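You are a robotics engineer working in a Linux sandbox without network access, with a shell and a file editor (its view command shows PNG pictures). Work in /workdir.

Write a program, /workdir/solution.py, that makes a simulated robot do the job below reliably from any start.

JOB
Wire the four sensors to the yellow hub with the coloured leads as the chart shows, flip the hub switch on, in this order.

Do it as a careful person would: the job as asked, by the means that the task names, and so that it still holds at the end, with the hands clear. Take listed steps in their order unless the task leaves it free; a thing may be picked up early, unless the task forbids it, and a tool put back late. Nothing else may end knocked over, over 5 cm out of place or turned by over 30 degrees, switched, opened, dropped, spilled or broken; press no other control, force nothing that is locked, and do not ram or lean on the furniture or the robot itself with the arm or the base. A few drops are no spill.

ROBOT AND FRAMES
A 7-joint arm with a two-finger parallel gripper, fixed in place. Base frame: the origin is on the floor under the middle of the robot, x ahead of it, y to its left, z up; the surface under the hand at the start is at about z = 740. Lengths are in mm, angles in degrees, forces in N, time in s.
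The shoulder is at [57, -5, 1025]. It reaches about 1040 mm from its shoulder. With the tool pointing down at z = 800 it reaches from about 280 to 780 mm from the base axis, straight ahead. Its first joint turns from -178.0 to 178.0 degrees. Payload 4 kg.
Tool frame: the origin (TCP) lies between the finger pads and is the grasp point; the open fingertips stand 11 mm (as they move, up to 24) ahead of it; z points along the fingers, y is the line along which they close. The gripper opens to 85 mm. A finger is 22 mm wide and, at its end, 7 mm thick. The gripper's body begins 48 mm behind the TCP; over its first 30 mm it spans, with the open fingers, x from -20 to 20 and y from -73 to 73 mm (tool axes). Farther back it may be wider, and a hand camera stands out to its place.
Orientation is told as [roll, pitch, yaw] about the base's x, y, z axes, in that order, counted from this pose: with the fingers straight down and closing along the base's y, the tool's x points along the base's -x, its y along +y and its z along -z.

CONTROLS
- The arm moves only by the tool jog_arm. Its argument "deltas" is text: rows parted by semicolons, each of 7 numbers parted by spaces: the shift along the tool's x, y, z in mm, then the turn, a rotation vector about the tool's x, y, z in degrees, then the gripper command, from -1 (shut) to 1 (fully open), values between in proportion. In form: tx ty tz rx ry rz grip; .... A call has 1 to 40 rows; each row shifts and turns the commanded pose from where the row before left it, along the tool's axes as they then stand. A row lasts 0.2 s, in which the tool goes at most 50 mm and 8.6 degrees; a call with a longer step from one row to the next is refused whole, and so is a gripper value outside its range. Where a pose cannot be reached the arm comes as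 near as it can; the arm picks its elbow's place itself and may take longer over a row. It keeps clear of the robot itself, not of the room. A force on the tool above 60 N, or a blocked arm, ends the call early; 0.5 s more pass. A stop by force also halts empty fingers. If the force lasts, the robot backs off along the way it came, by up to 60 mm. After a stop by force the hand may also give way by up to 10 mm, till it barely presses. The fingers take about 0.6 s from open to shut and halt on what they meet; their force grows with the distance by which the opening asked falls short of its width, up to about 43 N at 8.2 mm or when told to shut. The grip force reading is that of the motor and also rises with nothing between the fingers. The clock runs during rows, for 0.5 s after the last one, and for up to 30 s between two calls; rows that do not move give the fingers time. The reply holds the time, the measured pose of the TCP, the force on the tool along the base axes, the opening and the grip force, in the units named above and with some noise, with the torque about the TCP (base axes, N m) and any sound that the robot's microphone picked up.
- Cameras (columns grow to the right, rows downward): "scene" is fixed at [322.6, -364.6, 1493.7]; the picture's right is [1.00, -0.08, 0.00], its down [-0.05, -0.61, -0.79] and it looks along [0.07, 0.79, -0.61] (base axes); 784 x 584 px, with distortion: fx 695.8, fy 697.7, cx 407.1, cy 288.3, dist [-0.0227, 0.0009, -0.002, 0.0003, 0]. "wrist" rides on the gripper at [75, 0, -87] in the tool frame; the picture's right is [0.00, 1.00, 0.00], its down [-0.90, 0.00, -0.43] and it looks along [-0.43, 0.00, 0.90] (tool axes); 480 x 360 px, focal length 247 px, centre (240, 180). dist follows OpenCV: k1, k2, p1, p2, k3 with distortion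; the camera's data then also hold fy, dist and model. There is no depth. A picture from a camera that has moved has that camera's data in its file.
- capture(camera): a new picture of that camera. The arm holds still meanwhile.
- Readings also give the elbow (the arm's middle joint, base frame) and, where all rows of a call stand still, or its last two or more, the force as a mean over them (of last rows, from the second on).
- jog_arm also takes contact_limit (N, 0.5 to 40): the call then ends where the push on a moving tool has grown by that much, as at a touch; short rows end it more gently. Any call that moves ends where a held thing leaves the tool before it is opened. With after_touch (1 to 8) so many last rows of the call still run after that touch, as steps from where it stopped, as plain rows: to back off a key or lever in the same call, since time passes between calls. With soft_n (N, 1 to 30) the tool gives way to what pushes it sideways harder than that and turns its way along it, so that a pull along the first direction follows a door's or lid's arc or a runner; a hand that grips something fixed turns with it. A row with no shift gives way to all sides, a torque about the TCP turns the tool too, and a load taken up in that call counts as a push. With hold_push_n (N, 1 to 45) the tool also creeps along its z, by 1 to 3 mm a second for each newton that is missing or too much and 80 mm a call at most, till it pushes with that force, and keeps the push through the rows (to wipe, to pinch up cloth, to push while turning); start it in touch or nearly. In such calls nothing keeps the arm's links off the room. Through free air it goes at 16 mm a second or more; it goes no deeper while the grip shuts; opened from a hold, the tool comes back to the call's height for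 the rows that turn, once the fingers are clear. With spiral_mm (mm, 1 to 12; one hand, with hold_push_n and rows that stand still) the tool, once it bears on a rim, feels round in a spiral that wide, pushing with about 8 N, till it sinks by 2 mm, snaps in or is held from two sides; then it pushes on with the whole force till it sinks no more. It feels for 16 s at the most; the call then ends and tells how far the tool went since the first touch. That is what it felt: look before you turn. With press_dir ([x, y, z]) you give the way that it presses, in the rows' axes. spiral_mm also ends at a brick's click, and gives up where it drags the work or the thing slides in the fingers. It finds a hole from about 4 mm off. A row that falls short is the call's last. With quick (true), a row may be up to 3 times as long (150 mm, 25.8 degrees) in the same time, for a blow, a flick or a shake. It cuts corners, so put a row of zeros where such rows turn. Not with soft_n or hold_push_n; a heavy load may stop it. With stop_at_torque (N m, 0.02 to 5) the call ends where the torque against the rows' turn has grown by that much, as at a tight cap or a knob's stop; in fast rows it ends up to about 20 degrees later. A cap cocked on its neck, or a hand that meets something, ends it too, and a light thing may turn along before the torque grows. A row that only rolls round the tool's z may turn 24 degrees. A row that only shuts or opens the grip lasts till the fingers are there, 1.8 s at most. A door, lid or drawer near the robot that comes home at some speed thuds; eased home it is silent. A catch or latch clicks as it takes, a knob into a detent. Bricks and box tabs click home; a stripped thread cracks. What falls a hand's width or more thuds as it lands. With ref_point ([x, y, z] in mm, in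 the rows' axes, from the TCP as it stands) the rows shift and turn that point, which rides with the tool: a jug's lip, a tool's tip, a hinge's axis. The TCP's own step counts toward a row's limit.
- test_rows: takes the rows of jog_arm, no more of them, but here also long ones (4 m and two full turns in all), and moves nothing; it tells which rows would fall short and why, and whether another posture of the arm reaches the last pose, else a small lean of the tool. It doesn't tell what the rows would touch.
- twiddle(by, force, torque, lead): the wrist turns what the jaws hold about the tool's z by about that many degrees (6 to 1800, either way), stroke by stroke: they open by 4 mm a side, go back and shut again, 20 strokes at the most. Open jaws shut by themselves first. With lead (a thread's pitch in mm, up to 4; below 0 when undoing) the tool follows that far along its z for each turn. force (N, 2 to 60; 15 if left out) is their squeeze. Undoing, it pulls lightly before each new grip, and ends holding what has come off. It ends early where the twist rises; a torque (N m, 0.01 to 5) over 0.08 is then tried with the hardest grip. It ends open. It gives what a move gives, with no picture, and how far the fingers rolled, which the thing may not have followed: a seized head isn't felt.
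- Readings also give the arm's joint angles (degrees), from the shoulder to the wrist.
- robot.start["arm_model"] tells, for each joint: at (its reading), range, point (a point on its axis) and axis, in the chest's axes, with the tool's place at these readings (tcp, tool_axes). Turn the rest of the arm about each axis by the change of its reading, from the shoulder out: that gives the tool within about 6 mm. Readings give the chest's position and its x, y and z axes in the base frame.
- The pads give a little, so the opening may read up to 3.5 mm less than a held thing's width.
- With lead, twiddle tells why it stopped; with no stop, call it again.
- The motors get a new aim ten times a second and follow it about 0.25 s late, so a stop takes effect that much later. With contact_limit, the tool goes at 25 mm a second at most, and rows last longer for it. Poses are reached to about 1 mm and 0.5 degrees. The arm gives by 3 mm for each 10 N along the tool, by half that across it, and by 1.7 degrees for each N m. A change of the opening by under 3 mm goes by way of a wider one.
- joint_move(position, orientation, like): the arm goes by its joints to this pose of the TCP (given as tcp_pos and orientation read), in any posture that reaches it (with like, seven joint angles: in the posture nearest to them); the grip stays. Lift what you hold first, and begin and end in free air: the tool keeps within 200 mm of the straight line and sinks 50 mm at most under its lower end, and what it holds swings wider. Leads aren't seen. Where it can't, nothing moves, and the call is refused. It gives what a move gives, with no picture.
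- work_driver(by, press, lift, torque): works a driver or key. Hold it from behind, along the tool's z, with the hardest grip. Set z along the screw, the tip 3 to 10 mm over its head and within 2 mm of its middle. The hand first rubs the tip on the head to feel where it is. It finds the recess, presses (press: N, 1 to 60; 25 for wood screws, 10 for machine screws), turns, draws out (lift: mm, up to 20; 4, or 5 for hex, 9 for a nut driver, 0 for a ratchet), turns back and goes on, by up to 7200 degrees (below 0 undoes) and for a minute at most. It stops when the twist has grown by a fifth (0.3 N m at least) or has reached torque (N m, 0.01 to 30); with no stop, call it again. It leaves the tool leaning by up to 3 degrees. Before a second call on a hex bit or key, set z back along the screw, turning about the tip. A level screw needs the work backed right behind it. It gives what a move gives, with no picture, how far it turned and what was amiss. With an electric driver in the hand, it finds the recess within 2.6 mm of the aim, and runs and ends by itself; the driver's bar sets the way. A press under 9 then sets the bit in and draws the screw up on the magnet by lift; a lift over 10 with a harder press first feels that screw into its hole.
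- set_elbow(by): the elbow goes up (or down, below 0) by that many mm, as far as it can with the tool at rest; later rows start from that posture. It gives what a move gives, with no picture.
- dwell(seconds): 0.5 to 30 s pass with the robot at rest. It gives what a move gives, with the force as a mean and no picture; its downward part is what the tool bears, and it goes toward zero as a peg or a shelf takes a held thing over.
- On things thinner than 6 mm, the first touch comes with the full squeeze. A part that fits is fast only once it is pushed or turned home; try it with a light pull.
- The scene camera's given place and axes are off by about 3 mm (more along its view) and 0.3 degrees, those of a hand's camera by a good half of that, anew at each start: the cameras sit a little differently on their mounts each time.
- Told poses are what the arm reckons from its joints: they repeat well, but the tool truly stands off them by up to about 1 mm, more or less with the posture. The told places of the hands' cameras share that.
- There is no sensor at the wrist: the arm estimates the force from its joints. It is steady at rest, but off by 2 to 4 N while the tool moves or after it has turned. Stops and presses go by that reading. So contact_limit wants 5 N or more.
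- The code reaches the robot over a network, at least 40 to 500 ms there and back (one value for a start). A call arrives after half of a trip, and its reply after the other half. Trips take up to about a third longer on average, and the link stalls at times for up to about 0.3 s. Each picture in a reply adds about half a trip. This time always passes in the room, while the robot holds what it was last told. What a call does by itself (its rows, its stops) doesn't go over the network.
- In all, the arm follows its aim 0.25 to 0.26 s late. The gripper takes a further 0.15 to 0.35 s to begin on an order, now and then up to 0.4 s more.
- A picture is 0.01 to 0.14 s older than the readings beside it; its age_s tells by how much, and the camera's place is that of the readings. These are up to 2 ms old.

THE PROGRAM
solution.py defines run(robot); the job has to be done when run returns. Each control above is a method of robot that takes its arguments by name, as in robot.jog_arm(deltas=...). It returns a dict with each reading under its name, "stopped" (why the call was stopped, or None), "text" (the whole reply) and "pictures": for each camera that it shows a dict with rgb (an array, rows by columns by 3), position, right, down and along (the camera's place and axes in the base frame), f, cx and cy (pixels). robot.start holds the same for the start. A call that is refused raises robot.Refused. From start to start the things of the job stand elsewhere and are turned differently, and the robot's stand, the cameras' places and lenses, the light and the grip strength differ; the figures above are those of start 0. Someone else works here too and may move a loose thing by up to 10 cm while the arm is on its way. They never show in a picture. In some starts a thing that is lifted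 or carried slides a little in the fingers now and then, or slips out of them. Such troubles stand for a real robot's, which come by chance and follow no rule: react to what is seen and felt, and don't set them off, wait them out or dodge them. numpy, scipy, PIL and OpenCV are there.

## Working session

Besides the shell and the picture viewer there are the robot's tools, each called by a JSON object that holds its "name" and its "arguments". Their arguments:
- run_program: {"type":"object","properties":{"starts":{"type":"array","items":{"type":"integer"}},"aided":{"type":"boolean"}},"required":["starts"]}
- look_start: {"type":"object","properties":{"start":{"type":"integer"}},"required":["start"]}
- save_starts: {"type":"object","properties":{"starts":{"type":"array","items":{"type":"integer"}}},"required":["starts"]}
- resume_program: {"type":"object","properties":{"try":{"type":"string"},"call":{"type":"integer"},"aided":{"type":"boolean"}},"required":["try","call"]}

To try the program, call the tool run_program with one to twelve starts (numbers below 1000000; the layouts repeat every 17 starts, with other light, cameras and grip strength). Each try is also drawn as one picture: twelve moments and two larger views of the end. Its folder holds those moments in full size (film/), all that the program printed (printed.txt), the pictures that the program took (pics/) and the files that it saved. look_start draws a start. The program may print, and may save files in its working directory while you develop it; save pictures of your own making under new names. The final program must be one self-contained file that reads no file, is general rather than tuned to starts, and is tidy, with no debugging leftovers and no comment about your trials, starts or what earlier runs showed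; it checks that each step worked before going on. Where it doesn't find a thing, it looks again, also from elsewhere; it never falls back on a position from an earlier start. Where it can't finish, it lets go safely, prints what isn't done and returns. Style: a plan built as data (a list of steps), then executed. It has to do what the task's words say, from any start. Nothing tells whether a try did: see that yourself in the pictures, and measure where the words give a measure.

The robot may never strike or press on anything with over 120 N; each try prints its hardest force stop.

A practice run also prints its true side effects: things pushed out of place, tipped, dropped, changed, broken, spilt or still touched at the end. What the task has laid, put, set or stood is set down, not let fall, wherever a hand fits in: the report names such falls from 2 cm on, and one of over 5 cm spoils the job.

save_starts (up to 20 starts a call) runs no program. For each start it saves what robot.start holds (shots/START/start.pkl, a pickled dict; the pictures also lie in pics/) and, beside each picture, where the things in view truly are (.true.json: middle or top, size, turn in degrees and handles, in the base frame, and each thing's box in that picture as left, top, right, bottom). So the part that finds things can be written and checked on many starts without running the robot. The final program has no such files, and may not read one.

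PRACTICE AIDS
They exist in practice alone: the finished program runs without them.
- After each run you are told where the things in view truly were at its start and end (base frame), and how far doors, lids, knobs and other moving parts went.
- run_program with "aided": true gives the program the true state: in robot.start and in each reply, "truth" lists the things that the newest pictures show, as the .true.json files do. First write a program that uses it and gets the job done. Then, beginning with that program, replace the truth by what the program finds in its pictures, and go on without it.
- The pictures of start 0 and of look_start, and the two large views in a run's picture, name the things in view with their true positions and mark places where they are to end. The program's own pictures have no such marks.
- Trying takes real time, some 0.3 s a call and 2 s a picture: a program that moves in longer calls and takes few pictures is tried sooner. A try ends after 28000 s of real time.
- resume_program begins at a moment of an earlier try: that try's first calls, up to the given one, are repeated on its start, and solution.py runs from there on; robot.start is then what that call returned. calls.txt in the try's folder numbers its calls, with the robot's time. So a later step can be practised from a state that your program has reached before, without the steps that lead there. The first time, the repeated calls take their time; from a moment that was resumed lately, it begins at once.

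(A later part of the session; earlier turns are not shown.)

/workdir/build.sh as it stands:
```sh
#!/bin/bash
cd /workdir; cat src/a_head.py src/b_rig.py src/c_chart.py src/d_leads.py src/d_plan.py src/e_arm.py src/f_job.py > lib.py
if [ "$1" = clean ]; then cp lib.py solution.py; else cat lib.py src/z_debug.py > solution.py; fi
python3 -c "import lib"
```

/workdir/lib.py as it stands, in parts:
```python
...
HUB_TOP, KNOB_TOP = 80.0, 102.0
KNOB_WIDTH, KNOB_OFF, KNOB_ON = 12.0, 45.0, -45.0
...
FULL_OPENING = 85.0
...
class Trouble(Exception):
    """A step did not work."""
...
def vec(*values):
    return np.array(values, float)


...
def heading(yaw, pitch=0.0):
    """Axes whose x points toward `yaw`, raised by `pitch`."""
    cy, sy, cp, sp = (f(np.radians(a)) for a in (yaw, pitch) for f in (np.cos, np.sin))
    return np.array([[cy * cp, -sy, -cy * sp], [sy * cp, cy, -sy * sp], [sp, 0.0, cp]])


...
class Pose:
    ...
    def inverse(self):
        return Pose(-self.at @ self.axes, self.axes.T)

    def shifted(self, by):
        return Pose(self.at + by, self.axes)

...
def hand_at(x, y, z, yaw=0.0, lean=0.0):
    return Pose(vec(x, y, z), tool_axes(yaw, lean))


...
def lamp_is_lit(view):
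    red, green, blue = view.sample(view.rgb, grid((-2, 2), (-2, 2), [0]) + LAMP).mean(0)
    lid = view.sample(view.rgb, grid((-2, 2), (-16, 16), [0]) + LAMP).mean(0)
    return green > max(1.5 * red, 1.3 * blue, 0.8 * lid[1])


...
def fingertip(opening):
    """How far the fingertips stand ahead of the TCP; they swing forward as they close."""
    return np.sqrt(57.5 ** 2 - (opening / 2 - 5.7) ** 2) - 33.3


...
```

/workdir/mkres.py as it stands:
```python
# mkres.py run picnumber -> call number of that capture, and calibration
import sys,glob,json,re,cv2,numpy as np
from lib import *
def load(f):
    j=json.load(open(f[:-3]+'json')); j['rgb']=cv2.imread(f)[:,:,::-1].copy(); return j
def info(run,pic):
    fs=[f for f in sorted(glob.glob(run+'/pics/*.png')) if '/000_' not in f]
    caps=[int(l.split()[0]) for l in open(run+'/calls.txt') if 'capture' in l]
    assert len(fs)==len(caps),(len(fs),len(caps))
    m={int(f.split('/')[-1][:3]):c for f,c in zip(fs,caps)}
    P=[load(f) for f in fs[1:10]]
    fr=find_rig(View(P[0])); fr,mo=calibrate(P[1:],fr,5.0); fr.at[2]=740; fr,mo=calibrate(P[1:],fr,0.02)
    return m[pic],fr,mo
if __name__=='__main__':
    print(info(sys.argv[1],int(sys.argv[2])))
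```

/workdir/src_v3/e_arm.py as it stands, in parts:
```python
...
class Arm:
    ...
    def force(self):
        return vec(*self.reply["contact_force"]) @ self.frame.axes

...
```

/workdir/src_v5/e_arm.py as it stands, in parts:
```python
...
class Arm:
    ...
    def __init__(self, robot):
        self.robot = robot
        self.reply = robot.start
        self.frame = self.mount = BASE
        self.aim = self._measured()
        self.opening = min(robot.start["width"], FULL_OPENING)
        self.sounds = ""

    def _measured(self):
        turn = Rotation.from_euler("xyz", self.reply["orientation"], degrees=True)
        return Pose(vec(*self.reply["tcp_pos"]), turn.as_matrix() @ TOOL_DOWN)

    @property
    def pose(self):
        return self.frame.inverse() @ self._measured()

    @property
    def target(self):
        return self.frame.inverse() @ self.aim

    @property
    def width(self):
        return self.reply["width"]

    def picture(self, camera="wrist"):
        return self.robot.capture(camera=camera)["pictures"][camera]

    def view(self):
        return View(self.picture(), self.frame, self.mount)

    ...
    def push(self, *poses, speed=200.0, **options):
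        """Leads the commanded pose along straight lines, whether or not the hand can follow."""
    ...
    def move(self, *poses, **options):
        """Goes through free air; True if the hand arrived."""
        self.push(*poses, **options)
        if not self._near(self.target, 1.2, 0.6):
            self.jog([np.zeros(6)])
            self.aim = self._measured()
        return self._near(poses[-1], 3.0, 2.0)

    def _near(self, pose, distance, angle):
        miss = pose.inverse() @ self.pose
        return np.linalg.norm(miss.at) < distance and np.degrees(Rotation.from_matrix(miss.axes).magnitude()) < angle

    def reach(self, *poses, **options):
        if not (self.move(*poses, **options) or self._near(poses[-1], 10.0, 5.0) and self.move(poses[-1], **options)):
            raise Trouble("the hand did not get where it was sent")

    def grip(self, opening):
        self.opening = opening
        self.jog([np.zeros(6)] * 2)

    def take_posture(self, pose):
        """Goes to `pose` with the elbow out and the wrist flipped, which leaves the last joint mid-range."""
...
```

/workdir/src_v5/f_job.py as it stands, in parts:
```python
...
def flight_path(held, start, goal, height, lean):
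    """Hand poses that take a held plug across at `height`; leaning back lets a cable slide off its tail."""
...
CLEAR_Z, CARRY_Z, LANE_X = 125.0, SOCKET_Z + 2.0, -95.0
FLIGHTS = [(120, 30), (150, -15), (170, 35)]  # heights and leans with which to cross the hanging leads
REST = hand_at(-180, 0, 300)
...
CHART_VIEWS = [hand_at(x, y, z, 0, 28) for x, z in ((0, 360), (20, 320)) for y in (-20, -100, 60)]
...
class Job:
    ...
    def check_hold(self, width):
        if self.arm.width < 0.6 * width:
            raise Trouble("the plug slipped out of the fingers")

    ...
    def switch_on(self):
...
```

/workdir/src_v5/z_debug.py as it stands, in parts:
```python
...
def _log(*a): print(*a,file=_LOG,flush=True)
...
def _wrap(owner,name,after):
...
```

```bash
cd /workdir && cat src/f_job.py
```

```text
# ---------------------------------------------------------------- the job

def lookouts(x, y, z, lean=0.0):
    """Three poses round a place, far enough apart to tell heights."""
    return [hand_at(x + dx * z, y + dy * z, z, 0, lean) for dx, dy in ((-0.14, 0.44), (0.14, 0), (-0.14, -0.44))]


def flight_path(held, start, goal, height, lean):
    """Hand poses that take a held plug across at `height`; leaning back lets a cable slide off its tail."""
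    def hand(plug, z, more_lean=0.0):
        level = plug.shifted((z - plug.at[2]) * Z) @ held.inverse()
        return Pose(level.at, level.axes @ heading(0, min(more_lean, 40 + np.degrees(np.arcsin(level.axes[2, 0])))))

    def in_lane(plug):
        return plug.shifted(min(LANE_X - plug.at[0], 0) * X)

    return [hand(start, (CARRY_Z + height) / 2), hand(in_lane(start), height, lean), hand(in_lane(goal), height, lean),
            hand(in_lane(goal), CARRY_Z), goal @ held.inverse()]


CLEAR_Z, CARRY_Z, LANE_X = 125.0, SOCKET_Z + 2.0, -95.0
FLIGHTS = [(120, 30), (150, -15), (170, 35)]  # heights and leans with which to cross the hanging leads
REST = hand_at(-180, 0, 300)
SURVEY = [hand_at(*pose) for pose in ((-130, 0, 200, 0, 25), (-90, -150, 110, 0, 25), (-80, -207, 80),
                                      (-90, -60, 110, -35, 10), (-80, 0, 80), (-90, 60, 110, 35, 10),
                                      (-80, 207, 80), (-90, 150, 110, 0, 25))]
CHART_VIEWS = [hand_at(x, y, z, 0, 28) for x, z in ((0, 360), (20, 320)) for y in (-20, -100, 60)]
OVERVIEW = lookouts(-160, 0, 275)
SEARCHES = [OVERVIEW, lookouts(-110, 200, 170), lookouts(-110, 0, 170), lookouts(-110, -200, 170),
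            lookouts(-220, -110, 250, -20), lookouts(-220, 110, 250, -20)]
MAX_PARKINGS = 5


@dataclass
class Job:
    arm: Arm
    wiring: dict = field(default_factory=dict)  # socket: colour, as the chart shows
    seated: dict = field(default_factory=dict)  # socket: colour, as far as it is done
    failed: list = field(default_factory=list)  # grasps that came to nothing since a plug was last seated
    parkings: int = 0

    # -- looking

    def lead_view(self):
        return LeadView(self.arm.view(), self.arm.pose, self.arm.width)

    def scan(self, poses):
        """Looks at the bench from each pose, the nearest end first."""
        arm = self.arm
        if np.linalg.norm(poses[-1].at - arm.pose.at) < np.linalg.norm(poses[0].at - arm.pose.at):
            poses = poses[::-1]
        arm.opening = FULL_OPENING
        views = []
        for pose in poses:
            arm.move(pose)
            views.append(self.lead_view())
        return Bench(views, self.seated)

    def locate_rig(self):
        arm = self.arm
        arm.frame = BASE
        frame = find_rig(View(arm.picture("scene"))) or find_rig(arm.view())
        start = np.degrees(np.arctan2(arm.pose.at[1], arm.pose.at[0]))
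        for bearing in start + vec(0, 30, 60, -30, -60):
            if frame is None and arm.take_posture(Pose(np.zeros(3), heading(bearing)) @ hand_at(470, 0, 1120)):
                frame = find_rig(arm.view()) or find_rig(View(arm.picture("scene")))
        if frame is None:
            raise Trouble("the hub is not in sight")
        arm.frame = frame
        if not any(arm.take_posture(REST.shifted(by)) for by in (0 * Z, 80 * Z, 80 * Z - 80 * Y, 80 * Z + 80 * Y)):
            raise Trouble("the arm cannot take its working posture")
        arm.reach(REST)
        closer = find_rig(View(arm.picture()))
        if closer is None:
            raise Trouble("the hub is not where it seemed to be")
        arm.frame = closer

    def feel_table(self, place):
        """The table's height under `place`, from a light touch of the fingertips."""
        arm = self.arm
        arm.opening = 2 * PLUG_RADIUS
        level = hand_at(place[0], place[1], fingertip(arm.opening))
        arm.reach(level.shifted(100 * Z), level.shifted(22 * Z))
        arm.push(level.shifted(5 * Z), contact_limit=10)
        touched = not arm.push(level.shifted(-10 * Z), speed=4, contact_limit=7)
        height = arm.pose.at[2] - level.at[2]
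        arm.reach(level.shifted(100 * Z))
        return height if touched else np.inf

    def measure_rig(self):
        arm = self.arm
        arm.opening = FULL_OPENING
        pictures = []
        for pose in SURVEY:
            arm.reach(pose)
            pictures.append(arm.picture())
        arm.frame, arm.mount = calibrate(pictures, arm.frame, 5.0)
        clutter = cKDTree(np.vstack([RIG_SKIN, *self.scan(OVERVIEW).leads.values()])[:, :2])
        heights = []
        for middle in (-90, 90, 0, 180):
            places = grid(np.arange(-170, -85, 10), middle + np.arange(-60, 61, 10), [0])
            heights.append(self.feel_table(places[clutter.query(places[:, :2], 4)[0][:, -1].argmax()]))
            low = sorted(heights)[:2]
            if len(low) == 2 and low[1] < low[0] + 1.2:
                arm.frame, arm.mount = calibrate(pictures, arm.frame.shifted(np.mean(low) * Z), 0.02)
                return
        raise Trouble("the table's height could not be felt")

    def read_chart(self):
        """Looks at the chart from one place after another, until two readings agree."""
        readings = []
        self.arm.opening = FULL_OPENING
        self.arm.reach(REST)
        for pose in CHART_VIEWS:
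            self.arm.move(pose)
            wiring = read_wiring(self.arm.view())
            if wiring and wiring in readings:
                self.wiring = {socket: colour for colour, ends in wiring.items() for socket in ends}
                print("The chart shows", ", ".join(f"{c}: {a} to {b}" for c, (a, b) in wiring.items()))
                return
            readings.append(wiring)
        raise Trouble("the chart could not be read")

    def look_into_sockets(self):
        """Strikes from the seated plugs those that have come out again."""
        self.arm.opening = FULL_OPENING
        for y in (-207, -60, 60, 207):
            self.arm.reach(hand_at(-70, y, CLEAR_Z))
            seen = self.lead_view()
            for socket, colour in list(self.seated.items()):
                if (abs(SOCKETS[socket] - y) < 60 and not shows_seated(seen, socket, colour)
                        and find_ring(seen.view, socket_place(socket), 4) is not None):
                    del self.seated[socket]

    # -- handling a plug

    def look_closely(self, plug):
        """Finds a plug again from close by and plans its grasp."""
        bench = self.scan(lookouts(min(plug.at[0], -50), plug.at[1], CLEAR_Z))
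        found = [each for each in bench.plugs if each.colour == plug.colour and np.linalg.norm(each.at - plug.at) < 25]
        if not found:
            raise Trouble(f"the {plug.colour} plug is not where it was seen")
        grasp = plan_grasp(found[0], bench, self.failed)
        if grasp is None:
            raise Trouble(f"the {plug.colour} plug is hemmed in")
        return grasp

    def close_on(self, grasp, pose):
        """Shuts the fingers on the plug expected at `pose`; gives its pose in the hand and how far ahead it lay."""
        arm = self.arm
        arm.grip(0.0)
        if not (12.0 if grasp.back > -15 else 1.0) < arm.width < 15.2:
            raise Trouble(f"the fingers closed to {arm.width} mm, not on the {grasp.plug.colour} plug alone")
        held = arm.pose.inverse() @ pose
        along = held.axes[:, 0] * (1, 0, 1) / np.linalg.norm(held.axes[::2, 0])
        across = -np.sign(along[0]) * Y
        held = Pose(held.at * (1, 0, 1), np.column_stack([along, across, np.cross(along, across)]))
        shift = shift_in_jaws(arm.view(), arm.pose @ held) if grasp.firm else 0.0
        return held.shifted(shift * along), shift

    def take(self, grasp):
        """Grips a plug where it lies; gives the plug's pose in the hand."""
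        arm, plug = self.arm, grasp.plug
        above, *way_down = grasp.way_down()
        arm.opening = grasp.opening
        arm.reach(above.shifted(-45 * above.axes[:, 2]), above)
        if not (grasp.doubt or still_there(self.lead_view(), plug)):
            raise Trouble(f"the {plug.colour} plug is no longer seen under the hand")
        if not arm.move(*way_down, contact_limit=12):
            raise Trouble(f"the fingers met something beside the {plug.colour} plug")
        held, shift = self.close_on(grasp, plug.pose)
        if not -2.5 < shift < 4.5:
            pose = arm.pose @ held
            arm.grip(21.0)
            arm.move(arm.target.shifted(shift * heading(plug.yaw)[:, 0]), contact_limit=8)
            held, _ = self.close_on(grasp, pose)
        return held

    def check_hold(self, width):
        if self.arm.width < 0.6 * width:
            raise Trouble("the plug slipped out of the fingers")

    def carry(self, held, goal):
        """Brings the held plug to `goal`, and turns back if another lead that it has caught comes taut."""
        arm = self.arm
        width = arm.width
        start = arm.pose @ held
        pin = start.outward(PLUG_HALF * X)
        under_plug = any(abs(SOCKETS[socket] - pin[1]) < 18 for socket in self.seated)
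        drawn = start.shifted(min((SEATED_X - PLUG_HALF if under_plug else FACE_X) - 12 - pin[0], 0) * X + 4 * Z)
        lifted = drawn.shifted((CARRY_Z - drawn.at[2]) * Z)
        arm.move(start.shifted(4 * Z) @ held.inverse(), drawn @ held.inverse(), contact_limit=10)
        low, high = sorted((start.at[1], goal.at[1]))
        crossing = any(low - 30 < SOCKETS[socket] < high + 30 for socket in self.seated)
        for height, lean in FLIGHTS if crossing else [(CARRY_Z, 0), *FLIGHTS]:
            arrived = arm.move(*flight_path(held, lifted, goal, height, lean), contact_limit=7)
            self.check_hold(width)
            if arrived:
                return
        arm.move(*flight_path(held, lifted, goal, *FLIGHTS[0])[1::-1], lifted @ held.inverse(), contact_limit=10)
        raise Trouble("the lead is held back on the way to its place")

    def insert(self, held, socket):
        """Pushes the held plug home, feeling for the hole if it must; True once the plug has snapped in."""
        arm = self.arm
        if abs(shift_in_jaws(arm.view(), arm.pose @ held)) > 7:
            return False
        home = seated_pose(socket) @ held.inverse()
        before = home.shifted(-(PIN_LENGTH + 4) * X)
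        arm.push(before, contact_limit=8)
        arm.push(home.shifted(10 * X), speed=5, contact_limit=18)
        if "snap" not in arm.sounds:
            arm.move(before.shifted(-3 * X), speed=15)
            self.check_hold(2 * PLUG_RADIUS)
            arm.jog([np.zeros(6)] * 5, hold_push_n=24, spiral_mm=7, press_dir=(X @ home.axes).tolist())
        arm.push(arm.pose)
        if arm.sounds.rfind("snap") > arm.sounds.rfind("pop"):
            return True
        arm.move(before.shifted(-10 * X), speed=15)
        self.check_hold(2 * PLUG_RADIUS)
        return False

    def lay_down(self, held, place):
        self.carry(held, place.shifted((SOCKET_Z - place.at[2]) * Z))
        self.arm.move(place.shifted(0.5 * Z) @ held.inverse(), contact_limit=8)
        self.let_go()

    def let_go(self):
        """Opens the fingers a little and draws the hand out along them."""
        arm = self.arm
        if arm.opening < 21:
            arm.grip(max(25.0, arm.width + 8))
        here = arm.pose
        if here.at[2] < CLEAR_Z - 5:
            arm.move(here.shifted(here.axes[:, 2] * (CLEAR_Z - here.at[2]) / here.axes[2, 2]), speed=100)

    def make_safe(self):
        """Sets down a plug that the fingers still hold in the air, and lets go."""
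        arm = self.arm
        tip = arm.pose.outward(fingertip(2 * PLUG_RADIUS) * Z)
        if arm.opening == 0 and arm.width > 1.0 and tip[0] < FACE_X and tip[2] > 12:
            away = arm.pose.shifted(min(-105 - tip[0], 0) * X)
            arm.move(away, speed=30)
            arm.move(away.shifted((2 - tip[2]) * Z), contact_limit=8)
        self.let_go()

    def handle_plug(self, bench, grasp, socket, lay_aside):
        """Takes a plug and seats it in `socket`, or, if told to or without a firm hold, lays it in a better place."""
        try:
            grasp = self.look_closely(grasp.plug)
            held = self.take(grasp)
        except Trouble:
            self.failed.append(grasp)
            raise
        plug = grasp.plug
        if grasp.firm and not lay_aside:
            self.carry(held, seated_pose(socket).shifted(-25 * X))
            if self.insert(held, socket):
                self.seated[socket] = plug.colour
                self.failed.clear()
                self.let_go()
                return
            print(f"The {plug.colour} plug did not snap into {socket}; it is laid down for a new grip.")
            plug = replace(plug, at=vec(-80, SOCKETS[socket], PLUG_RADIUS), yaw=0.0)
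        self.lay_down(held, parking_place(plug, socket, bench, self.wiring))

    def find_move(self):
        """Looks from one place after another until a plug can be taken; after failures it begins elsewhere."""
        if "pop" in self.arm.sounds:
            self.look_into_sockets()
        self.arm.sounds = ""
        first = len(self.failed) // 2 % len(SEARCHES)
        for poses in SEARCHES[first:] + SEARCHES[:first]:
            bench = self.scan(poses)
            move = choose_move(bench, self.wiring, self.seated, self.failed)
            if move:
                return bench, move
        raise Trouble("no loose plug that can be taken is in sight")

    def seat_plugs(self, count):
        """Works until `count` plugs are seated."""
        for _ in range(4):
            if len(self.seated) < count:
                bench, (grasp, socket, in_the_way) = self.find_move()
                lay_aside = bool(in_the_way) and self.parkings < MAX_PARKINGS
                if lay_aside:
                    self.parkings += 1
                    grasp, socket = in_the_way[0]
                self.handle_plug(bench, grasp, socket, lay_aside)
        if len(self.seated) < count:
            raise Trouble("no plug went home")

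    def check_wiring(self):
        self.seat_plugs(len(self.wiring))
        self.look_into_sockets()
        if self.seated != self.wiring:
            raise Trouble("there is no plug in " + ", ".join(self.wiring.keys() - self.seated.keys()))

    # -- the switch

    def hub_is_on(self):
        self.arm.opening = FULL_OPENING
        self.arm.reach(hand_at(-15, 0, 160))
        return lamp_is_lit(self.arm.view())

    def switch_on(self):
        arm = self.arm
        if self.hub_is_on():
            return
        height = KNOB_TOP - 13 + fingertip(KNOB_WIDTH)
        off, halfway, on = (hand_at(0, 0, height, yaw) for yaw in np.linspace(KNOB_OFF, KNOB_ON, 3))
        arm.opening = 44.0
        arm.reach(off.shifted(25 * Z))
        if arm.move(off, contact_limit=12):
            arm.grip(0.0)
            if abs(arm.width - KNOB_WIDTH) < 4:
                arm.push(halfway, on)
            arm.grip(44.0)
        arm.move(arm.pose.shifted(25 * Z), speed=60)
        if not self.hub_is_on():
            raise Trouble("the power lamp is not lit")

    def withdraw(self):
        self.make_safe()
        self.arm.move(REST)


@dataclass
class Step:
    title: str
    action: Callable
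    arguments: tuple = ()
    tries: int = 3


PLAN = [Step("find the hub", Job.locate_rig),
        Step("measure the sockets and the table", Job.measure_rig),
        Step("read the chart", Job.read_chart),
        *(Step(f"seat plug {n} of 8", Job.seat_plugs, (n,), tries=8) for n in range(1, 9)),
        Step("check the wiring", Job.check_wiring, tries=8),
        Step("switch the hub on", Job.switch_on),
        Step("take the hand away", Job.withdraw)]


def carry_out(job, step):
    for _ in range(step.tries):
        try:
            step.action(job, *step.arguments)
            return True
        except (Trouble, job.arm.robot.Refused, ValueError, cv2.error) as trouble:
            print(f"{step.title}: {trouble}")
            job.make_safe()
    return False


def run(robot):
    job = Job(Arm(robot))
    for number, step in enumerate(PLAN):
        if not carry_out(job, step):
            print("Not done:", "; ".join(left.title for left in PLAN[number:]))
            for socket in job.wiring.keys() - job.seated.keys():
                print(f"The {job.wiring[socket]} lead is not in {socket}.")
            return
    print("Done: the sensors are wired as the chart shows and the hub is switched on.")
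```

```bash
cd /workdir && cat src/z_debug.py jq.py res.py sm.sh; cat src/zz_faults.py; ls runs | tail -30
```

```text
# ======== development wrapper
import pickle, time as _time, functools
_LOG=open('log.txt','w'); _REC=[]; _S={'n':0,'truth':None}
np.set_printoptions(suppress=True,precision=1,linewidth=220)
def _log(*a): print(*a,file=_LOG,flush=True)
def _yaw(R): return float(np.degrees(np.arctan2(R[1,0],R[0,0])))
def _pl(p): return f'{p.colour[:3]}{p.at} y{p.yaw:.0f} p{p.pitch:.0f} q{p.quality:.2f}'
class _Robot:
    def __init__(s,r): s.r=r; s.start=r.start; s.Refused=r.Refused
    def __getattr__(s,k):
        def call(**kw):
            r=getattr(s.r,k)(**kw); _S['n']+=1
            if 'truth' in r and k=='capture': _S['truth']=r['truth']
            if k=='capture': _S['pic']=r['pictures'][kw['camera']]
            return r
        return call
def _truth(arm,colour):
    return ' '.join(f"T{arm.frame.inward(t['centre'])} y{wrap(t['yaw']+90-_yaw(arm.frame.axes)):.0f} t{t.get('tilt')}" for t in (_S['truth'] or []) if t['name']==colour+' plug')
def _wrap(owner,name,after):
    get=(lambda:globals()[name]) if owner is None else (lambda:getattr(owner,name))
    try: f=get()
    except (KeyError,AttributeError): return
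    @functools.wraps(f)
    def g(*a,**k):
        r=f(*a,**k); after(r,*a,**k); return r
    if owner is None: globals()[name]=g
    else: setattr(owner,name,g)
def _before(owner,name,fn):
    f=getattr(owner,name,None)
    if f is None: return
    def g(*a,**k):
        fn(*a,**k)
        try: return f(*a,**k)
        except Trouble as e:
            name!='take' and _log('!! TROUBLE in',name,e); raise
    setattr(owner,name,g)
Arm.force=property(lambda s:vec(*s.reply['contact_force'])@s.frame.axes)
def _jog(r,arm,rows,**o):
    l=arm.reply
    if arm.pose.at[2]<120 or l['stopped'] or l.get('heard'):
        _log(f"    jog#{_S['n']} t{l['t']} {arm.pose.at} r{Rotation.from_matrix(arm.pose.axes@TOOL_DOWN).as_euler('xyz',degrees=True)} F{arm.force} Mz{l['moment'][2]} w{l['width']} q{np.array(next(v for k,v in l.items() if 'joint' in k)).round().astype(int)}",list(o),l.get('heard') or '',(l['stopped'] or '')[:150])
_wrap(Arm,'jog',_jog)
def _lv(r,job):
    r.n=_S['n']; a=job.arm
    ok,png=cv2.imencode('.png',_S['pic']['rgb'])
    _REC.append(dict(kind='view',n=r.n,pic={**_S['pic'],'rgb':png},frame=(a.frame.at,a.frame.axes),mount=(a.mount.at,a.mount.axes),hand=(a.pose.at,a.pose.axes),width=a.width,truth=_S['truth']))
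    if a.width<20: _log(f'  view#{r.n} in hand',_truth(a,_S.get('colour','')))
_wrap(Job,'lead_view',_lv)
class _O: pass
def _sj(r,*a):
    _lv(_O(),_S['job']); _log('  shift',r)
    if abs(r)>2.4: _log('NOTE shift',r)
_wrap(None,'shift_in_jaws',_sj)
_before(Job,'scan',lambda j,*a:_S.update(job=j))
_before(Job,'check_wiring',lambda j:_log('CHECK'))
_before(Job,'find_move',lambda j:None)
_wrap(None,'shows_seated',lambda r,v,s,c:r or _log('NOTE unseen',s))
def _scan(b,job,poses,*a,**k):
    _REC.append(dict(kind='scan',ns=[v.n for v in b.views],seated=dict(job.seated)))
    _log(f'scan#{b.views[0].n}',' | '.join(_pl(p) for p in b.plugs))
_wrap(Job,'scan',_scan)
_wrap(None,'calibrate',lambda r,*a:_log('calib',r[0].at,round(_yaw(r[0].axes),2),r[1].at))
_wrap(None,'parking_place',lambda r,*a,**k:_log('  park at',r.at,round(_yaw(r.axes))))
_wrap(None,'knob_angle',lambda r,*a:_log('knob',r))
_wrap(Job,'feel_table',lambda r,*a:_log('table',round(r,2)))
def _tk(job,g,*a):
    plug=g.plug
    _S['colour']=plug.colour
    _log('  take',_pl(plug),'open',g.opening,'back',g.back,'side',g.sidestep,'cost %.1f'%g.cost,g.hand.at,'lean %.0f'%np.degrees(np.arcsin(-g.hand.axes[2,0])),_truth(job.arm,plug.colour))
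_before(Job,'take',_tk)
_before(Job,'switch_on',lambda j:_log('SWITCH'))
_before(Job,'handle_plug',lambda job,b,p,s,a:_log(f"HANDLE#{_S['n']}",_pl(p.plug),'->',None if a else s))
_wrap(None,'flight_path',lambda r,h,s,g,z,l:_log(('NOTE ' if z>120 else '  ')+f'fly{z:.0f}'))
_before(Job,'look_into_sockets',lambda j:_log('LOOK'))
_before(Job,'insert',lambda job,h,s,*a:_log('  insert',s,'held',h.at))
_wrap(Job,'insert',lambda r,job,h,s,*a:_log('  inserted',r,(job.arm.pose@h).at-vec(SEATED_X,SOCKETS[s],SOCKET_Z)))
_run=run
def run(robot):
    try: _run(_Robot(robot))
    finally:
        pickle.dump(_REC,open('rec.pkl','wb')); _LOG.close()
import sys,glob,re,numpy as np
for run in sorted(sum((glob.glob(f'runs/{a}') for a in sys.argv[1:]),[])):
    L=open(run+'/log.txt').read()
    q=np.array([m.split() for m in re.findall(r' q\[([^\]]*)\]',L)],int)
    print(run[5:],q.min(0),q.max(0),'high',L.count('fly120'))
# res.py run pic 'open sockets' [extra file]  -> builds solution.py for resume, prints the call
import sys,subprocess
subprocess.run('./build.sh',check=True)
from mkres import *
call,fr,mo=info(sys.argv[1],int(sys.argv[2]))
code=f'''
def _restore(job):
    a=job.arm; a.frame=Pose(np.array({fr.at.tolist()}),np.array({fr.axes.tolist()})); a.mount=Pose(np.array({mo.at.tolist()}),np.array({mo.axes.tolist()}))
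    job.wiring={{'LOW':'yellow','3':'yellow','MID':'blue','5':'blue','HIGH':'black','2':'black','TOP':'orange','6':'orange'}}
    job.seated={{s:c for s,c in job.wiring.items() if s not in {sys.argv[3].split()}}}
PLAN[:3]=[Step('restore',_restore)]
'''
if len(sys.argv)>4: code+=open(sys.argv[4]).read()
open('solution.py','a').write(code); print('call',call)
python3 sm.py "$@" | sed -E ':a; s/\| #[0-9]+ [a-z]+>[A-Z0-9]+( \||$)/|/; ta' | sed -E 's/\| *$//'

# fault injection for testing recovery
_rng=np.random.default_rng()
_push=Arm.push
def _faulty(arm,*poses,speed=200.0,**o):
    if speed==70 and _rng.random()<0.3:
        k=int(_rng.integers(2,6)); f=_rng.random() if _rng.random()<.7 else 1.0
        a,b=poses[k-1],poses[k]
        R=Rotation.from_rotvec(f*Rotation.from_matrix(a.axes.T@b.axes).as_rotvec()).as_matrix()
        _push(arm,*poses[:k],Pose(a.at+f*(b.at-a.at),a.axes@R),speed=speed)
        arm.opening=24; arm.jog([np.zeros(6)]*2); arm.opening=0; arm.jog([np.zeros(6)]*2)
        _log(f'NOTE DROP{arm.pose.at[:2].round()}')
        arm.aim=arm._measured(); return False
    return _push(arm,*poses,speed=speed,**o)
Arm.push=_faulty
_ins=Job.insert
def _fi(job,held,socket):
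    if _rng.random()<0.3:
        d=_rng.normal(0,3,2); a=_rng.normal(0,3)
        held=held@Pose(vec(d[0],0,d[1]),heading(0,a)); _log(f'NOTE SLIDE{d}{a:.0f}')
    return _ins(job,held,socket)
Job.insert=_fi
017_start1008
017_start1009
017_start1010
017_start1011
017_start1012
017_start1013
017_start1014
018_start1015
018_start1016
018_start1017
018_start1018
018_start1019
018_start130777
018_start262144
018_start405913
018_start48211
018_start577001
018_start731055
018_start999331
019_start262144
020_start262144
021_start731055
022_start262144
022_start56
022_start577001
022_start58
022_start61
022_start62
022_start65
022_start731055
```

```bash
cd /workdir && python3 jq.py '022*'; python3 jq.py '018*'; python3 - <<'E'
import pickle
s=pickle.load(open('shots/4/start.pkl','rb'))
for k,v in s.items():
    if k not in('pictures','text'): print(k, v if k!='truth' else '')
E
```

```text
022_start262144 [  -1   40  -59   54 -152  -76 -160] [116  83  94 115 -45  86  -5] high 2
022_start56 [ -73   27  -62   82 -157  -66  -89] [   1   58  -21  126 -105  -18   19] high 1
022_start577001 [   0   45  -62   53 -150  -75 -175] [ 73  78  96 105 -33 102  -6] high 3
022_start58 [ -16   32  -62   66 -145  -77  -95] [  52   63   21  122 -105   13   16] high 1
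022_start61 [ -63   29  -60   83 -148  -61 -175] [ 67  73  94 123 -39  95  -3] high 2
022_start62 [  -2   45  -61   24 -146  -89  -66] [  61   76  -18  102 -115  -14   30] high 2
022_start65 [  -1   36  -62   47 -143  -92 -126] [ 55  72 -17 114 -90 -24  17] high 4
022_start731055 [  -2   43  -59   52 -151  -76 -175] [ 72  80  99 103 -32 104  -5] high 3
stopped None
t 0.0
tcp_pos [266.6, 266.2, 1164.2]
orientation [0.0, 0.0, 0.0]
contact_force [0.0, 0.0, 0.0]
moment [0.0, 0.0, 0.0]
width 85.3
gripper_force 0.1
joint angles [51.4, 3.3, -0.6, 81.4, 0.0, 95.3, 128.0]
elbow [79.0, 15.0, 1445.0]
chest position [0.1, 0.1, 1024.8]
chest axes [[1.0, 0.0, 0.0], [0.0, 1.0, 0.0], [0.0, 0.0, 1.0]]
arm_model {'at': [51.36, 3.29, -0.65, 81.43, 0.04, 95.29, 128.0], 'range': [[-175.0, 175.0], [-126.0, 126.0], [-175.0, 175.0], [2.0, 145.0], [-175.0, 175.0], [-117.0, 117.0], [-175.0, 175.0]], 'point': [[60.0, 0.0, -128.4], [64.2, -3.4, 0.0], [76.7, 2.1, 210.0], [79.2, 15.5, 420.1], [202.0, 182.9, 439.3], [266.8, 266.2, 449.0], [266.6, 266.3, 281.6]], 'axis': [[0.0, 0.0, 1.0], [-0.7811, 0.6244, 0.0], [-0.0359, -0.0449, -0.9984], [-0.7881, 0.6155, 0.0007], [-0.613, -0.7847, -0.092], [-0.7881, 0.6156, -0.0001], [0.0, 0.0001, 1.0]], 'slides': [False, False, False, False, False, False, False], 'tcp': [266.6, 266.2, 139.5], 'tool_axes': [[-1.0, -0.0001, 0.0], [-0.0001, 1.0, -0.0001], [0.0, -0.0001, -1.0]]}Traceback (most recent call last):
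  File "/workdir/jq.py", line 3, in <module>
    L=open(run+'/log.txt').read()
      ~~~~^^^^^^^^^^^^^^^^
FileNotFoundError: [Errno 2] No such file or directory: 'runs/018_start1015/log.txt'
```

```bash
cd /workdir && cat x_high.py x_guard.py; grep -n "" runs/022_start577001/log.txt | grep -E "q\[|fly|HANDLE" | sed -E 's/ F\[[^]]*\] Mz[^ ]* //' | awk 'NR>20' | cut -c1-150 | grep -B6 -A6 fly120 | head -90
```

```text
def _carry(self,held,goal):
    arm=self.arm; now=arm.pose@held
    clear_x = min(now.at[0], now.at[0] + FACE_X - 12 - now.outward(PLUG_HALF * X)[0])
    up=heading(0,35)
    a=Pose(vec(clear_x,now.at[1],120),now.axes@up); b=Pose(vec(-100,goal.at[1],120),goal.axes@up)
    way=[Pose(vec(clear_x, now.at[1], CARRY_Z), now.axes),a,Pose((a.at+b.at)/2,b.axes),b,Pose(vec(-100,goal.at[1],CARRY_Z),goal.axes),goal]
    for q in way:
        ok=arm.move(q@held.inverse(),contact_limit=7); arm.picture(); arm.picture('scene')
        print(ok,arm.pose.at,arm.force,arm.reply.get('heard'))
        if not ok: break
    raise Trouble('end')
Job.carry=_carry
PLAN[1:]=[Step('x',Job.seat_plugs,(8,),tries=1)]
Job.make_safe=lambda j:None
_mv=Arm.move
def _m(arm,*p,**o):
    if o.get('speed')==70:
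        for q in p:
            ok=_mv(arm,q,contact_limit=7); arm.picture(); arm.picture('scene')
            print(ok,arm.pose.at,arm.force,arm.reply.get('heard'))
            if not ok: break
        raise Trouble('end')
    return _mv(arm,*p,**o)
Arm.move=_m
PLAN[1:]=[Step('x',Job.seat_plugs,(8,),tries=1)]
Job.make_safe=lambda j:None
82:    jog#126 t203.7 [ -50.8 -179.8   64.9] r[ 0.3  0.4 -0.2]w24.3 q[  13   63  -48   64 -136  -70  -13] []  
84:HANDLE#134 yel[-56.3 219.6   7. ] y10 p0 q0.67 -> 3
87:    jog#143 t224.6 [-59.3 218.5  79.9] r[ 0.1  0.  10.2]w28.8 q[  52   65  -48   54 -136  -75  -35] []  
88:    jog#145 t228.2 [-59.  218.7  25.3] r[ 0.1  0.  10.2]w28.8 q[  52   69  -46   56 -134  -70  -37] ['contact_limit']  
89:    jog#146 t229.7 [-59.  218.7  25.6] r[ 0.1  0.  10.2]w14.1 q[  52   69  -46   56 -134  -70  -37] []  
92:    jog#148 t231.4 [-68.7 218.5  29.5] r[ 0.1  0.  10.2]w14.1 q[  52   68  -46   59 -134  -69  -38] ['contact_limit']  
93:  fly120
94:    jog#149 t249.0 [-71.5  20.2  63.4] r[ 0.2  0.2 -0. ]w13.6 q[  30   59  -45   74 -138  -64  -34] ['contact_limit']  
95:    jog#150 t249.9 [-71.4  20.1  63.8] r[ 0.2  0.2 -0. ]w13.6 q[  30   59  -45   74 -138  -64  -34] []  
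99:    jog#152 t251.5 [-60.5  20.2  64.6] r[-0.1 -0.2 -0. ]w13.6 q[  31   60  -45   71 -138  -65  -33] ['contact_limit']  
100:    jog#153 t256.8 [-46.6  19.1  63.4] r[-0.2  0.2 -0.2]w13.6 q[  32   62  -45   67 -138  -68  -31] ['contact_limit'] snap stopped in row 23: the 
101:    jog#154 t257.9 [-46.6  19.1  63.4] r[-0.2  0.2 -0.2]w13.6 q[  32   62  -45   67 -138  -68  -31] []  
103:    jog#155 t259.4 [-46.   20.1  64.7] r[-0.  -0.5  0.3]w25.6 q[  32   61  -45   68 -138  -67  -31] []  
--
124:    jog#183 t304.2 [-45.5 180.6  64.1] r[ 0.1  0.3 -0.2]w25.6 q[  50   66  -44   55 -139  -73  -41] []  
126:HANDLE#191 blu[-124.1   80.9    7. ] y-52 p0 q0.64 -> 5
129:    jog#198 t325.8 [-126.6   82.7   80.7] r[  0.    0.1 -51.3]w27.5 q[  40   49  -34   84 -150  -56  -88] []  
130:    jog#200 t329.4 [-126.1   82.7   25.5] r[  0.    0.  -51.3]w27.5 q[  41   54  -31   86 -147  -50  -90] ['contact_limit']  
131:    jog#201 t330.9 [-126.1   82.7   25.6] r[  0.    0.  -51.3]w14.4 q[  41   54  -31   86 -147  -50  -90] []  
134:    jog#203 t332.5 [-125.4   82.5   29.6] r[  0.    0.  -51.3]w14.4 q[  41   54  -32   86 -147  -50  -90] ['contact_limit']  
135:  fly120
136:    jog#204 t347.5 [-70.4 -60.8  64.4] r[-0.  -0.1  0.1]w14.4 q[  21   59  -48   74 -135  -65  -28] ['contact_limit']  
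140:    jog#206 t349.2 [-59.7 -60.3  65.3] r[-0.  -0.1  0.1]w14.1 q[  22   60  -47   72 -136  -66  -26] ['contact_limit']  
141:    jog#207 t354.4 [-46.2 -61.   64.1] r[0.  0.3 0.2]w14.4 q[  23   62  -47   67 -136  -68  -25] ['contact_limit'] snap stopped in row 22: the for
142:    jog#208 t355.6 [-46.4 -61.   63.9] r[ 0.  -0.1 -0. ]w14.4 q[  23   62  -47   68 -136  -68  -25] []  
144:    jog#209 t357.1 [-46.1 -60.4  65.1] r[ 0.   0.  -0.1]w24.8 q[  23   62  -47   68 -136  -68  -25] []  
146:HANDLE#217 yel[-78.4 275.4   7. ] y50 p0 q0.74 -> LOW
--
164:    jog#235 t398.4 [-54.2 235.   66.3] r[  0.3 -12.2  -0.2]w24.8 q[  54   60  -41   70 -130  -57  -58] []  
166:HANDLE#242 ora[ -94.9 -160.6    7. ] y-97 p0 q0.70 -> 6
169:    jog#250 t418.2 [ -93.5 -136.5   80.6] r[ -0.2 -11.9 -96.3]w28.5 q[  31   50  -20   78 -148  -60 -114] []  
170:    jog#252 t421.9 [ -94.7 -148.2   26.9] r[ -0.1 -11.9 -96.3]w28.5 q[  31   54  -18   80 -146  -54 -115] ['contact_limit']  
171:    jog#253 t423.6 [ -94.6 -148.1   27.2] r[ -0.1 -11.9 -96.3]w14.4 q[  31   54  -18   80 -146  -54 -115] []  
174:    jog#255 t425.1 [ -94.9 -147.9   31.4] r[ -0.1 -11.9 -96.3]w14.4 q[  31   54  -19   80 -146  -54 -115] ['contact_limit']  
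175:  fly120
176:    jog#256 t437.0 [-82.  -99.6  66.4] r[ -0.2 -11.6  -0.1]w14.4 q[  55   45   27   93  -34   38 -147] ['contact_limit']  
180:    jog#258 t438.6 [ -70.9 -100.4   65.9] r[ -0.2 -11.6  -0.1]w14.4 q[  55   46   27   91  -33   39 -148] ['contact_limit']  
181:    jog#259 t443.8 [ -57.1 -100.6   65. ] r[ -0.3 -10.9  -0.4]w14.1 q[  55   48   28   87  -33   42 -149] ['contact_limit'] snap stopped in row 23
182:    jog#260 t444.9 [ -57.3 -100.7   64.8] r[ -0.2 -11.4  -0.1]w14.1 q[  55   48   28   87  -33   41 -149] []  
184:    jog#261 t446.4 [ -56.9 -100.2   66.7] r[  0.2 -11.7  -0.2]w24.8 q[  54   47   27   87  -34   41 -148] []  
186:    jog#278 t466.0 [ -0.8   0.1 113.7] r[ 0.   0.  44.9]w44.0 q[  68   64   58   53  -50   84 -116] ['contact_limit']  
```

```bash
cd /workdir && python3 - <<'E'
import re
def sub(path, old, new):
    s=open(path).read(); assert s.count(old)==1,(path,old,s.count(old)); open(path,'w').write(s.replace(old,new))
A='src/e_arm.py'; F='src/f_job.py'
sub(A,'''        self.sounds = ""

    def _measured''','''        self.posture = self.joints
        self.sounds = ""

    def _measured''')
sub(A,'''    def picture(self, camera''','''    @property
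    def joints(self):
        return vec(*self.reply["joint angles"])

    @property
    def spare_lean(self):
        """How much farther the hand may lean back before the wrist comes straight and could flip over."""
        return max(abs(self.joints[5]) - 22.0, 0.0) / 1.8

    def picture(self, camera''')
sub(A,'''        self.aim = self._measured()
        return self._near(pose, 5.0, 3.0)''','''        self.aim, self.posture = self._measured(), self.joints
        return self._near(pose, 5.0, 3.0)''')
sub(F,'''        level = plug.shifted((z - plug.at[2]) * Z) @ held.inverse()
        return Pose(level.at, level.axes @ heading(0, min(more_lean, 40 + np.degrees(np.arcsin(level.axes[2, 0])))))
''','''        level = plug.shifted((z - plug.at[2]) * Z) @ held.inverse()
        return Pose(level.at, level.axes @ heading(0, more_lean))
''')
sub(F,'''        for height, lean in FLIGHTS if crossing else [(CARRY_Z, 0), *FLIGHTS]:
            arrived = arm.move(*flight_path(held, lifted, goal, height, lean), contact_limit=7)
            self.check_hold(width)
            if arrived:
                return
        arm.move(*flight_path(held, lifted, goal, *FLIGHTS[0])[1::-1], lifted @ held.inverse(), contact_limit=10)
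''','''        paths = [flight_path(held, lifted, goal, height, min(lean, arm.spare_lean))
                 for height, lean in (FLIGHTS if crossing else [(CARRY_Z, 0), *FLIGHTS])]
        for path in paths:
            arrived = arm.move(*path, contact_limit=7)
            self.check_hold(width)
            if arrived:
                return
        arm.move(*paths[-1][1::-1], lifted @ held.inverse(), contact_limit=10)
''')
sub(F,'''    # -- looking

''','''    def go_to_rest(self):
        """Brings the empty hand to its resting place, and the arm back to its working posture if it has drifted."""
        arm = self.arm
        arm.opening = FULL_OPENING
        arm.move(REST)
        if np.abs(arm.joints - arm.posture).max() > 12 and arm.pose.at[2] > 2 * CLEAR_Z:
            arm.take_posture(REST)

    # -- looking

''')
sub(F,'''        self.arm.opening = FULL_OPENING
        self.arm.reach(REST)
        for pose in CHART_VIEWS''','''        self.go_to_rest()
        for pose in CHART_VIEWS''')
sub(F,'''        self.arm.sounds = ""
        first =''','''        self.arm.sounds = ""
        self.go_to_rest()
        first =''')
sub(F,'''    parkings: int = 0
''','''    parkings: int = 0
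    knob_yaw: float = KNOB_OFF
''')
s=open(F).read()
a=s.index('    def hub_is_on'); b=s.index('    def withdraw')
s=s[:a]+'''    def switch_on(self):
        """Turns the knob from where it stands to its stop, then looks at the power lamp."""
        arm = self.arm
        self.go_to_rest()
        height = KNOB_TOP - 13 + fingertip(KNOB_WIDTH)
        start, halfway, on = (hand_at(0, 0, height, yaw) for yaw in np.linspace(self.knob_yaw, KNOB_ON, 3))
        arm.opening = 44.0
        arm.reach(start.shifted(50 * Z), start.shifted(25 * Z))
        if arm.move(start, contact_limit=12):
            arm.grip(0.0)
            if abs(arm.width - KNOB_WIDTH) < 4:
                arm.push(halfway, on)
                self.knob_yaw = np.degrees(np.arctan2(*-arm.pose.axes[1::-1, 0]))
            arm.grip(44.0)
        arm.move(arm.pose.shifted(25 * Z), speed=60)
        if self.knob_yaw > KNOB_ON + 6:
            raise Trouble("the knob did not turn all the way")
        arm.opening = FULL_OPENING
        arm.reach(hand_at(-15, 0, 160))
        if not lamp_is_lit(arm.view()):
            raise Trouble("the power lamp is not lit")

'''+s[b:]
open(F,'w').write(s)
D='src/z_debug.py'
sub(D,"_wrap(None,'flight_path',lambda r,h,s,g,z,l:_log(('NOTE ' if z>120 else '  ')+f'fly{z:.0f}'))","_wrap(None,'flight_path',lambda r,h,s,g,z,l:z<=120 and _log(f'  fly{z:.0f} lean {l:.0f}'))\n_wrap(Arm,'move',lambda r,a,*p,**o:o.get('contact_limit')==7 and not r and _log('NOTE flightstop',a.pose.at.round(),a.force.round()))\n_before(Arm,'take_posture',lambda a,p:_log('POSTURE from',a.joints))\n_wrap(Arm,'take_posture',lambda r,a,p:_log('  posture',r,a.joints))")
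E
grep -A8 SWITCH runs/022_start5[68]/log.txt runs/022_start6[25]/log.txt | cut -c1-170 | grep -E "r\[[^]]*-4[0-9]"; ./build.sh; python3 res.py runs/018_start262144 316 HIGH
```

```text
call 279
```

```bash
cd /workdir && tail -n 6 runs/022_start5[68]/log.txt | cut -c1-170
```

```text
==> runs/022_start56/log.txt <==
    jog#257 t421.1 [ -51.2 -235.1   66.7] r[ -0.1 -11.7   0. ] F[-0.1 -0.  -0.2] Mz0.04 w24.8 q[ -58   50  -41   92 -142  -41    4] []  
LOOK
    jog#271 t436.3 [  0.6  -0.4 112.6] r[ 0.2  0.1 44.8] F[-1.7 -0.3  0.5] Mz0.14 w44.7 q[ -32   52  -51   82 -138  -66   19] ['contact_limit']  
    jog#272 t437.7 [ -0.2   0.5 112.7] r[ 0.2  0.1 44.9] F[-3.4  2.2  0. ] Mz0.15 w12.0 q[ -32   52  -51   82 -138  -66   19] []  
    jog#273 t440.9 [ -0.4   0.2 112.8] r[  0.2   0.2 -44.8] F[ 1.1 -3.8 -3.1] Mz0.01 w12.0 q[ -22   45  -30   83 -156  -59  -58] [] click 
    jog#274 t442.3 [  0.5  -0.4 113. ] r[  0.2   0.2 -45.3] F[ 4.4 -6.3 -2.5] Mz0.04 w43.7 q[ -22   45  -30   83 -156  -59  -58] []  

==> runs/022_start58/log.txt <==
    jog#308 t483.5 [ -46.3 -100.2   63.4] r[ 0.   0.1 -0.2] F[0.3 0.  0.1] Mz-0.1 w25.5 q[  10   59  -49   78 -134  -64  -21] []  
LOOK
    jog#323 t500.2 [ -0.1   0.3 112.9] r[-0.1  0.2 45. ] F[ 0.  -0.4  0.1] Mz0.01 w43.8 q[  21   61  -58   66 -130  -77   16] ['contact_limit']  
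    jog#324 t501.8 [ -0.1   0.5 113.2] r[-0.1  0.1 45. ] F[-0.8 -0.  -0.1] Mz-0.01 w11.9 q[  21   61  -58   66 -130  -77   16] []  
    jog#325 t505.0 [ -0.2  -0.1 113.2] r[ -0.1   0.  -44.9] F[-0.6 -0.1 -2.6] Mz0.18 w11.9 q[  26   55  -40   66 -145  -70  -66] [] click 
    jog#326 t506.6 [ -0.2  -0.1 113.3] r[ -0.1   0.  -44.9] F[-0.6 -0.  -2.6] Mz0.19 w43.8 q[  26   55  -40   66 -145  -70  -66] []  
```

{"name": "resume_program", "arguments": {"try": "018_start262144", "call": 279, "aided": true}}

```text
start 262144: the program ran to its end; ended at 485 s after 46 calls; force stops 0; side effects: none; picture: runs/023_start262144/film.png
truly, at the start (base frame, mm): yellow lead middle [192.0, 512.0, 743.0]; yellow plug middle [234.0, 629.0, 747.0], turned -40.0 degrees; yellow plug middle [295.0, 605.0, 747.0], turned -35.0 degrees; black lead middle [365.0, 224.0, 743.0]; black plug middle [393.0, 352.0, 747.0], turned -24.0 degrees; black plug middle [441.0, 329.0, 747.0], turned -30.0 degrees; orange lead middle [394.0, 253.0, 745.0]; orange plug middle [513.0, 307.0, 747.0], turned -79.0 degrees; orange plug middle [525.0, 254.0, 747.0], turned -76.0 degrees; blue lead middle [206.0, 483.0, 745.0]; blue plug middle [329.0, 530.0, 747.0], turned -79.0 degrees; blue plug middle [336.0, 477.0, 747.0], turned -78.0 degrees; hub switch middle [489.0, 489.0, 831.0], turned to 0.0 degrees (shut 0.0, open 90.0)
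truly, at the end (base frame, mm): yellow lead middle [287.0, 462.0, 762.0]; yellow plug middle [293.0, 625.0, 785.0], turned -44.0 degrees; yellow plug middle [444.0, 473.0, 785.0], turned -45.0 degrees; black lead middle [418.0, 336.0, 762.0]; black plug middle [416.0, 501.0, 785.0], turned -44.0 degrees; black plug middle [586.0, 331.0, 785.0], turned -45.0 degrees; orange lead middle [476.0, 277.0, 759.0]; orange plug middle [529.0, 388.0, 786.0], turned -47.0 degrees; orange plug middle [625.0, 293.0, 785.0], turned -45.0 degrees; blue lead middle [331.0, 422.0, 761.0]; blue plug middle [332.0, 586.0, 785.0], turned -44.0 degrees; blue plug middle [500.0, 416.0, 784.0], turned -46.0 degrees; hub switch middle [489.0, 489.0, 831.0], turned to 89.9 degrees (shut 0.0, open 90.0); wiring chart middle [638.0, 625.0, 873.0], turned -48.0 degrees
truly, parts that move: hub switch turns from 0 (shut) to 90 (open) degrees: 0 at the start, 0 to 89.9 on the way, 89.9 at the end
Done: the sensors are wired as the chart shows and the hub is switched on.
```

```bash
cd /workdir && cut -c1-190 runs/023_start262144/log.txt | grep -v "^scan"; python3 res.py runs/018_start731055 318 HIGH
```

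```text
POSTURE from [  16.6   34.2  -60.    77.5 -150.8  -84.5  -29.7]
  posture True [  16.7   34.2  -60.    77.4 -150.7  -84.6  -29.7]
HANDLE#8 bla[-94.4 -14.1   7. ] y6 p0 q0.75 -> HIGH
  take bla[-94.3 -13.8   7. ] y7 p0 q0.86 open 28 back -4 side 0 cost 0.0 [-98.3 -14.3  25.5] lean -0 T[-43.8  59.9  45. ] y1 t90 T[-94.8 -13.6   7. ] y6 t90
    jog#15 t423.9 [-98.7 -14.   80.2] r[-0.1  0.   6.9] F[1.3 1.2 0.9] Mz0.02 w28.9 q[  23   56  -50   80 -135  -64  -28] []  
    jog#17 t427.4 [-97.8 -13.8  25.2] r[-0.1  0.   6.9] F[-0.3 -0.6 -0.7] Mz0.25 w28.9 q[  24   61  -47   82 -132  -59  -30] ['contact_limit']  
    jog#18 t429.0 [-97.8 -13.9  25.4] r[-0.1  0.   6.9] F[-0.  -0.3 -0.9] Mz0.22 w14.1 q[  24   61  -47   82 -132  -59  -30] []  
  view#19 in hand T[-43.8  59.9  45. ] y1 t90 T[-94.8 -13.6   7. ] y7 t90
  shift 0.0
    jog#20 t430.7 [-97.4 -13.5  29.4] r[-0.1  0.   6.9] F[-1.   1.1 -0.7] Mz-0.17 w14.1 q[  24   60  -47   82 -132  -59  -30] ['contact_limit']  
  fly120 lean 21
    jog#21 t446.6 [ -71.3 -179.7   63.9] r[-0.2 -0.1  0.1] F[-1.1 -0.6  0.6] Mz-0.05 w14.1 q[  10   61  -48   70 -135  -67  -15] ['contact_limit']  
  insert HIGH held [-3.4 -0.  18.4]
  view#22 in hand T[-43.8  59.9  45. ] y1 t90 T[ -68.  -180.5   46. ] y-0 t90
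  shift 0.0
    jog#23 t448.0 [ -60.2 -180.    63.8] r[-0.1 -0.2  0.1] F[ 1.3  0.4 -0.7] Mz0.13 w14.1 q[  11   62  -48   67 -135  -68  -14] ['contact_limit']  
    jog#24 t453.3 [ -46.7 -180.2   63.6] r[0.2 0.3 0.2] F[-1.9 -2.  -0.7] Mz0.17 w14.1 q[  13   64  -48   63 -135  -71  -12] ['contact_limit'] snap stopped in row 23: the force on the tool c
    jog#25 t454.3 [ -46.7 -180.    63.5] r[-0.2  0.1  0.1] F[-2.1 -3.4 -2. ] Mz0.09 w14.1 q[  13   64  -48   63 -135  -70  -13] []  
  inserted True [-0.4 -0.1 -0.9]
    jog#26 t455.8 [ -46.3 -179.5   64.1] r[-0.2  0.1  0.1] F[-1.6 -1.2  1.2] Mz0.25 w24.3 q[  13   64  -48   63 -135  -70  -13] []  
LOOK
    jog#39 t472.3 [ -0.5  -0.5 113.2] r[ 0.   0.2 44.9] F[0.2 1.5 0.8] Mz-0.03 w44.1 q[  31   67  -57   49 -129  -83   19] ['contact_limit']  
    jog#40 t473.9 [ -0.6  -0.1 113.6] r[ 0.   0.2 44.9] F[-1.3  1.6  0.5] Mz-0.12 w12.2 q[  31   67  -57   49 -129  -83   19] []  
    jog#41 t477.1 [ -0.3   0.2 113.7] r[  0.    0.3 -44.9] F[-5.   0.2 -1.7] Mz-0.28 w12.2 q[  34   63  -43   50 -142  -79  -66] [] click 
    jog#42 t478.8 [ -0.   -0.8 113.3] r[  0.    0.3 -44.9] F[-5.2 -0.4 -1.1] Mz-0.17 w43.7 q[  34   63  -43   50 -142  -79  -66] []  
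call 277
```

{"name": "resume_program", "arguments": {"try": "018_start731055", "call": 277, "aided": true}}

```text
start 731055: the program ran to its end; ended at 549 s after 47 calls; force stops 0; side effects: none; picture: runs/024_start731055/film.png
truly, at the start (base frame, mm): yellow lead middle [192.0, 512.0, 743.0]; yellow plug middle [234.0, 629.0, 747.0], turned -40.0 degrees; yellow plug middle [295.0, 605.0, 747.0], turned -35.0 degrees; black lead middle [365.0, 224.0, 743.0]; black plug middle [393.0, 352.0, 747.0], turned -24.0 degrees; black plug middle [441.0, 329.0, 747.0], turned -30.0 degrees; orange lead middle [394.0, 253.0, 745.0]; orange plug middle [513.0, 307.0, 747.0], turned -79.0 degrees; orange plug middle [525.0, 254.0, 747.0], turned -76.0 degrees; blue lead middle [206.0, 483.0, 745.0]; blue plug middle [329.0, 530.0, 747.0], turned -79.0 degrees; blue plug middle [336.0, 477.0, 747.0], turned -78.0 degrees; hub switch middle [489.0, 489.0, 831.0], turned to 0.0 degrees (shut 0.0, open 90.0)
truly, at the end (base frame, mm): yellow lead middle [297.0, 455.0, 763.0]; yellow plug middle [293.0, 625.0, 785.0], turned -44.0 degrees; yellow plug middle [444.0, 473.0, 785.0], turned -45.0 degrees; black lead middle [415.0, 341.0, 763.0]; black plug middle [416.0, 501.0, 785.0], turned -45.0 degrees; black plug middle [586.0, 331.0, 785.0], turned -45.0 degrees; orange lead middle [476.0, 276.0, 759.0]; orange plug middle [529.0, 388.0, 785.0], turned -46.0 degrees; orange plug middle [625.0, 293.0, 785.0], turned -45.0 degrees; blue lead middle [326.0, 430.0, 762.0]; blue plug middle [332.0, 586.0, 785.0], turned -45.0 degrees; blue plug middle [500.0, 417.0, 786.0], turned -47.0 degrees; hub switch middle [489.0, 489.0, 831.0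], turned to 89.9 degrees (shut 0.0, open 90.0); wiring chart middle [638.0, 625.0, 873.0], turned -48.0 degrees
truly, parts that move: hub switch turns from 0 (shut) to 90 (open) degrees: 0 at the start, 0 to 89.9 on the way, 89.9 at the end
Done: the sensors are wired as the chart shows and the hub is switched on.
```

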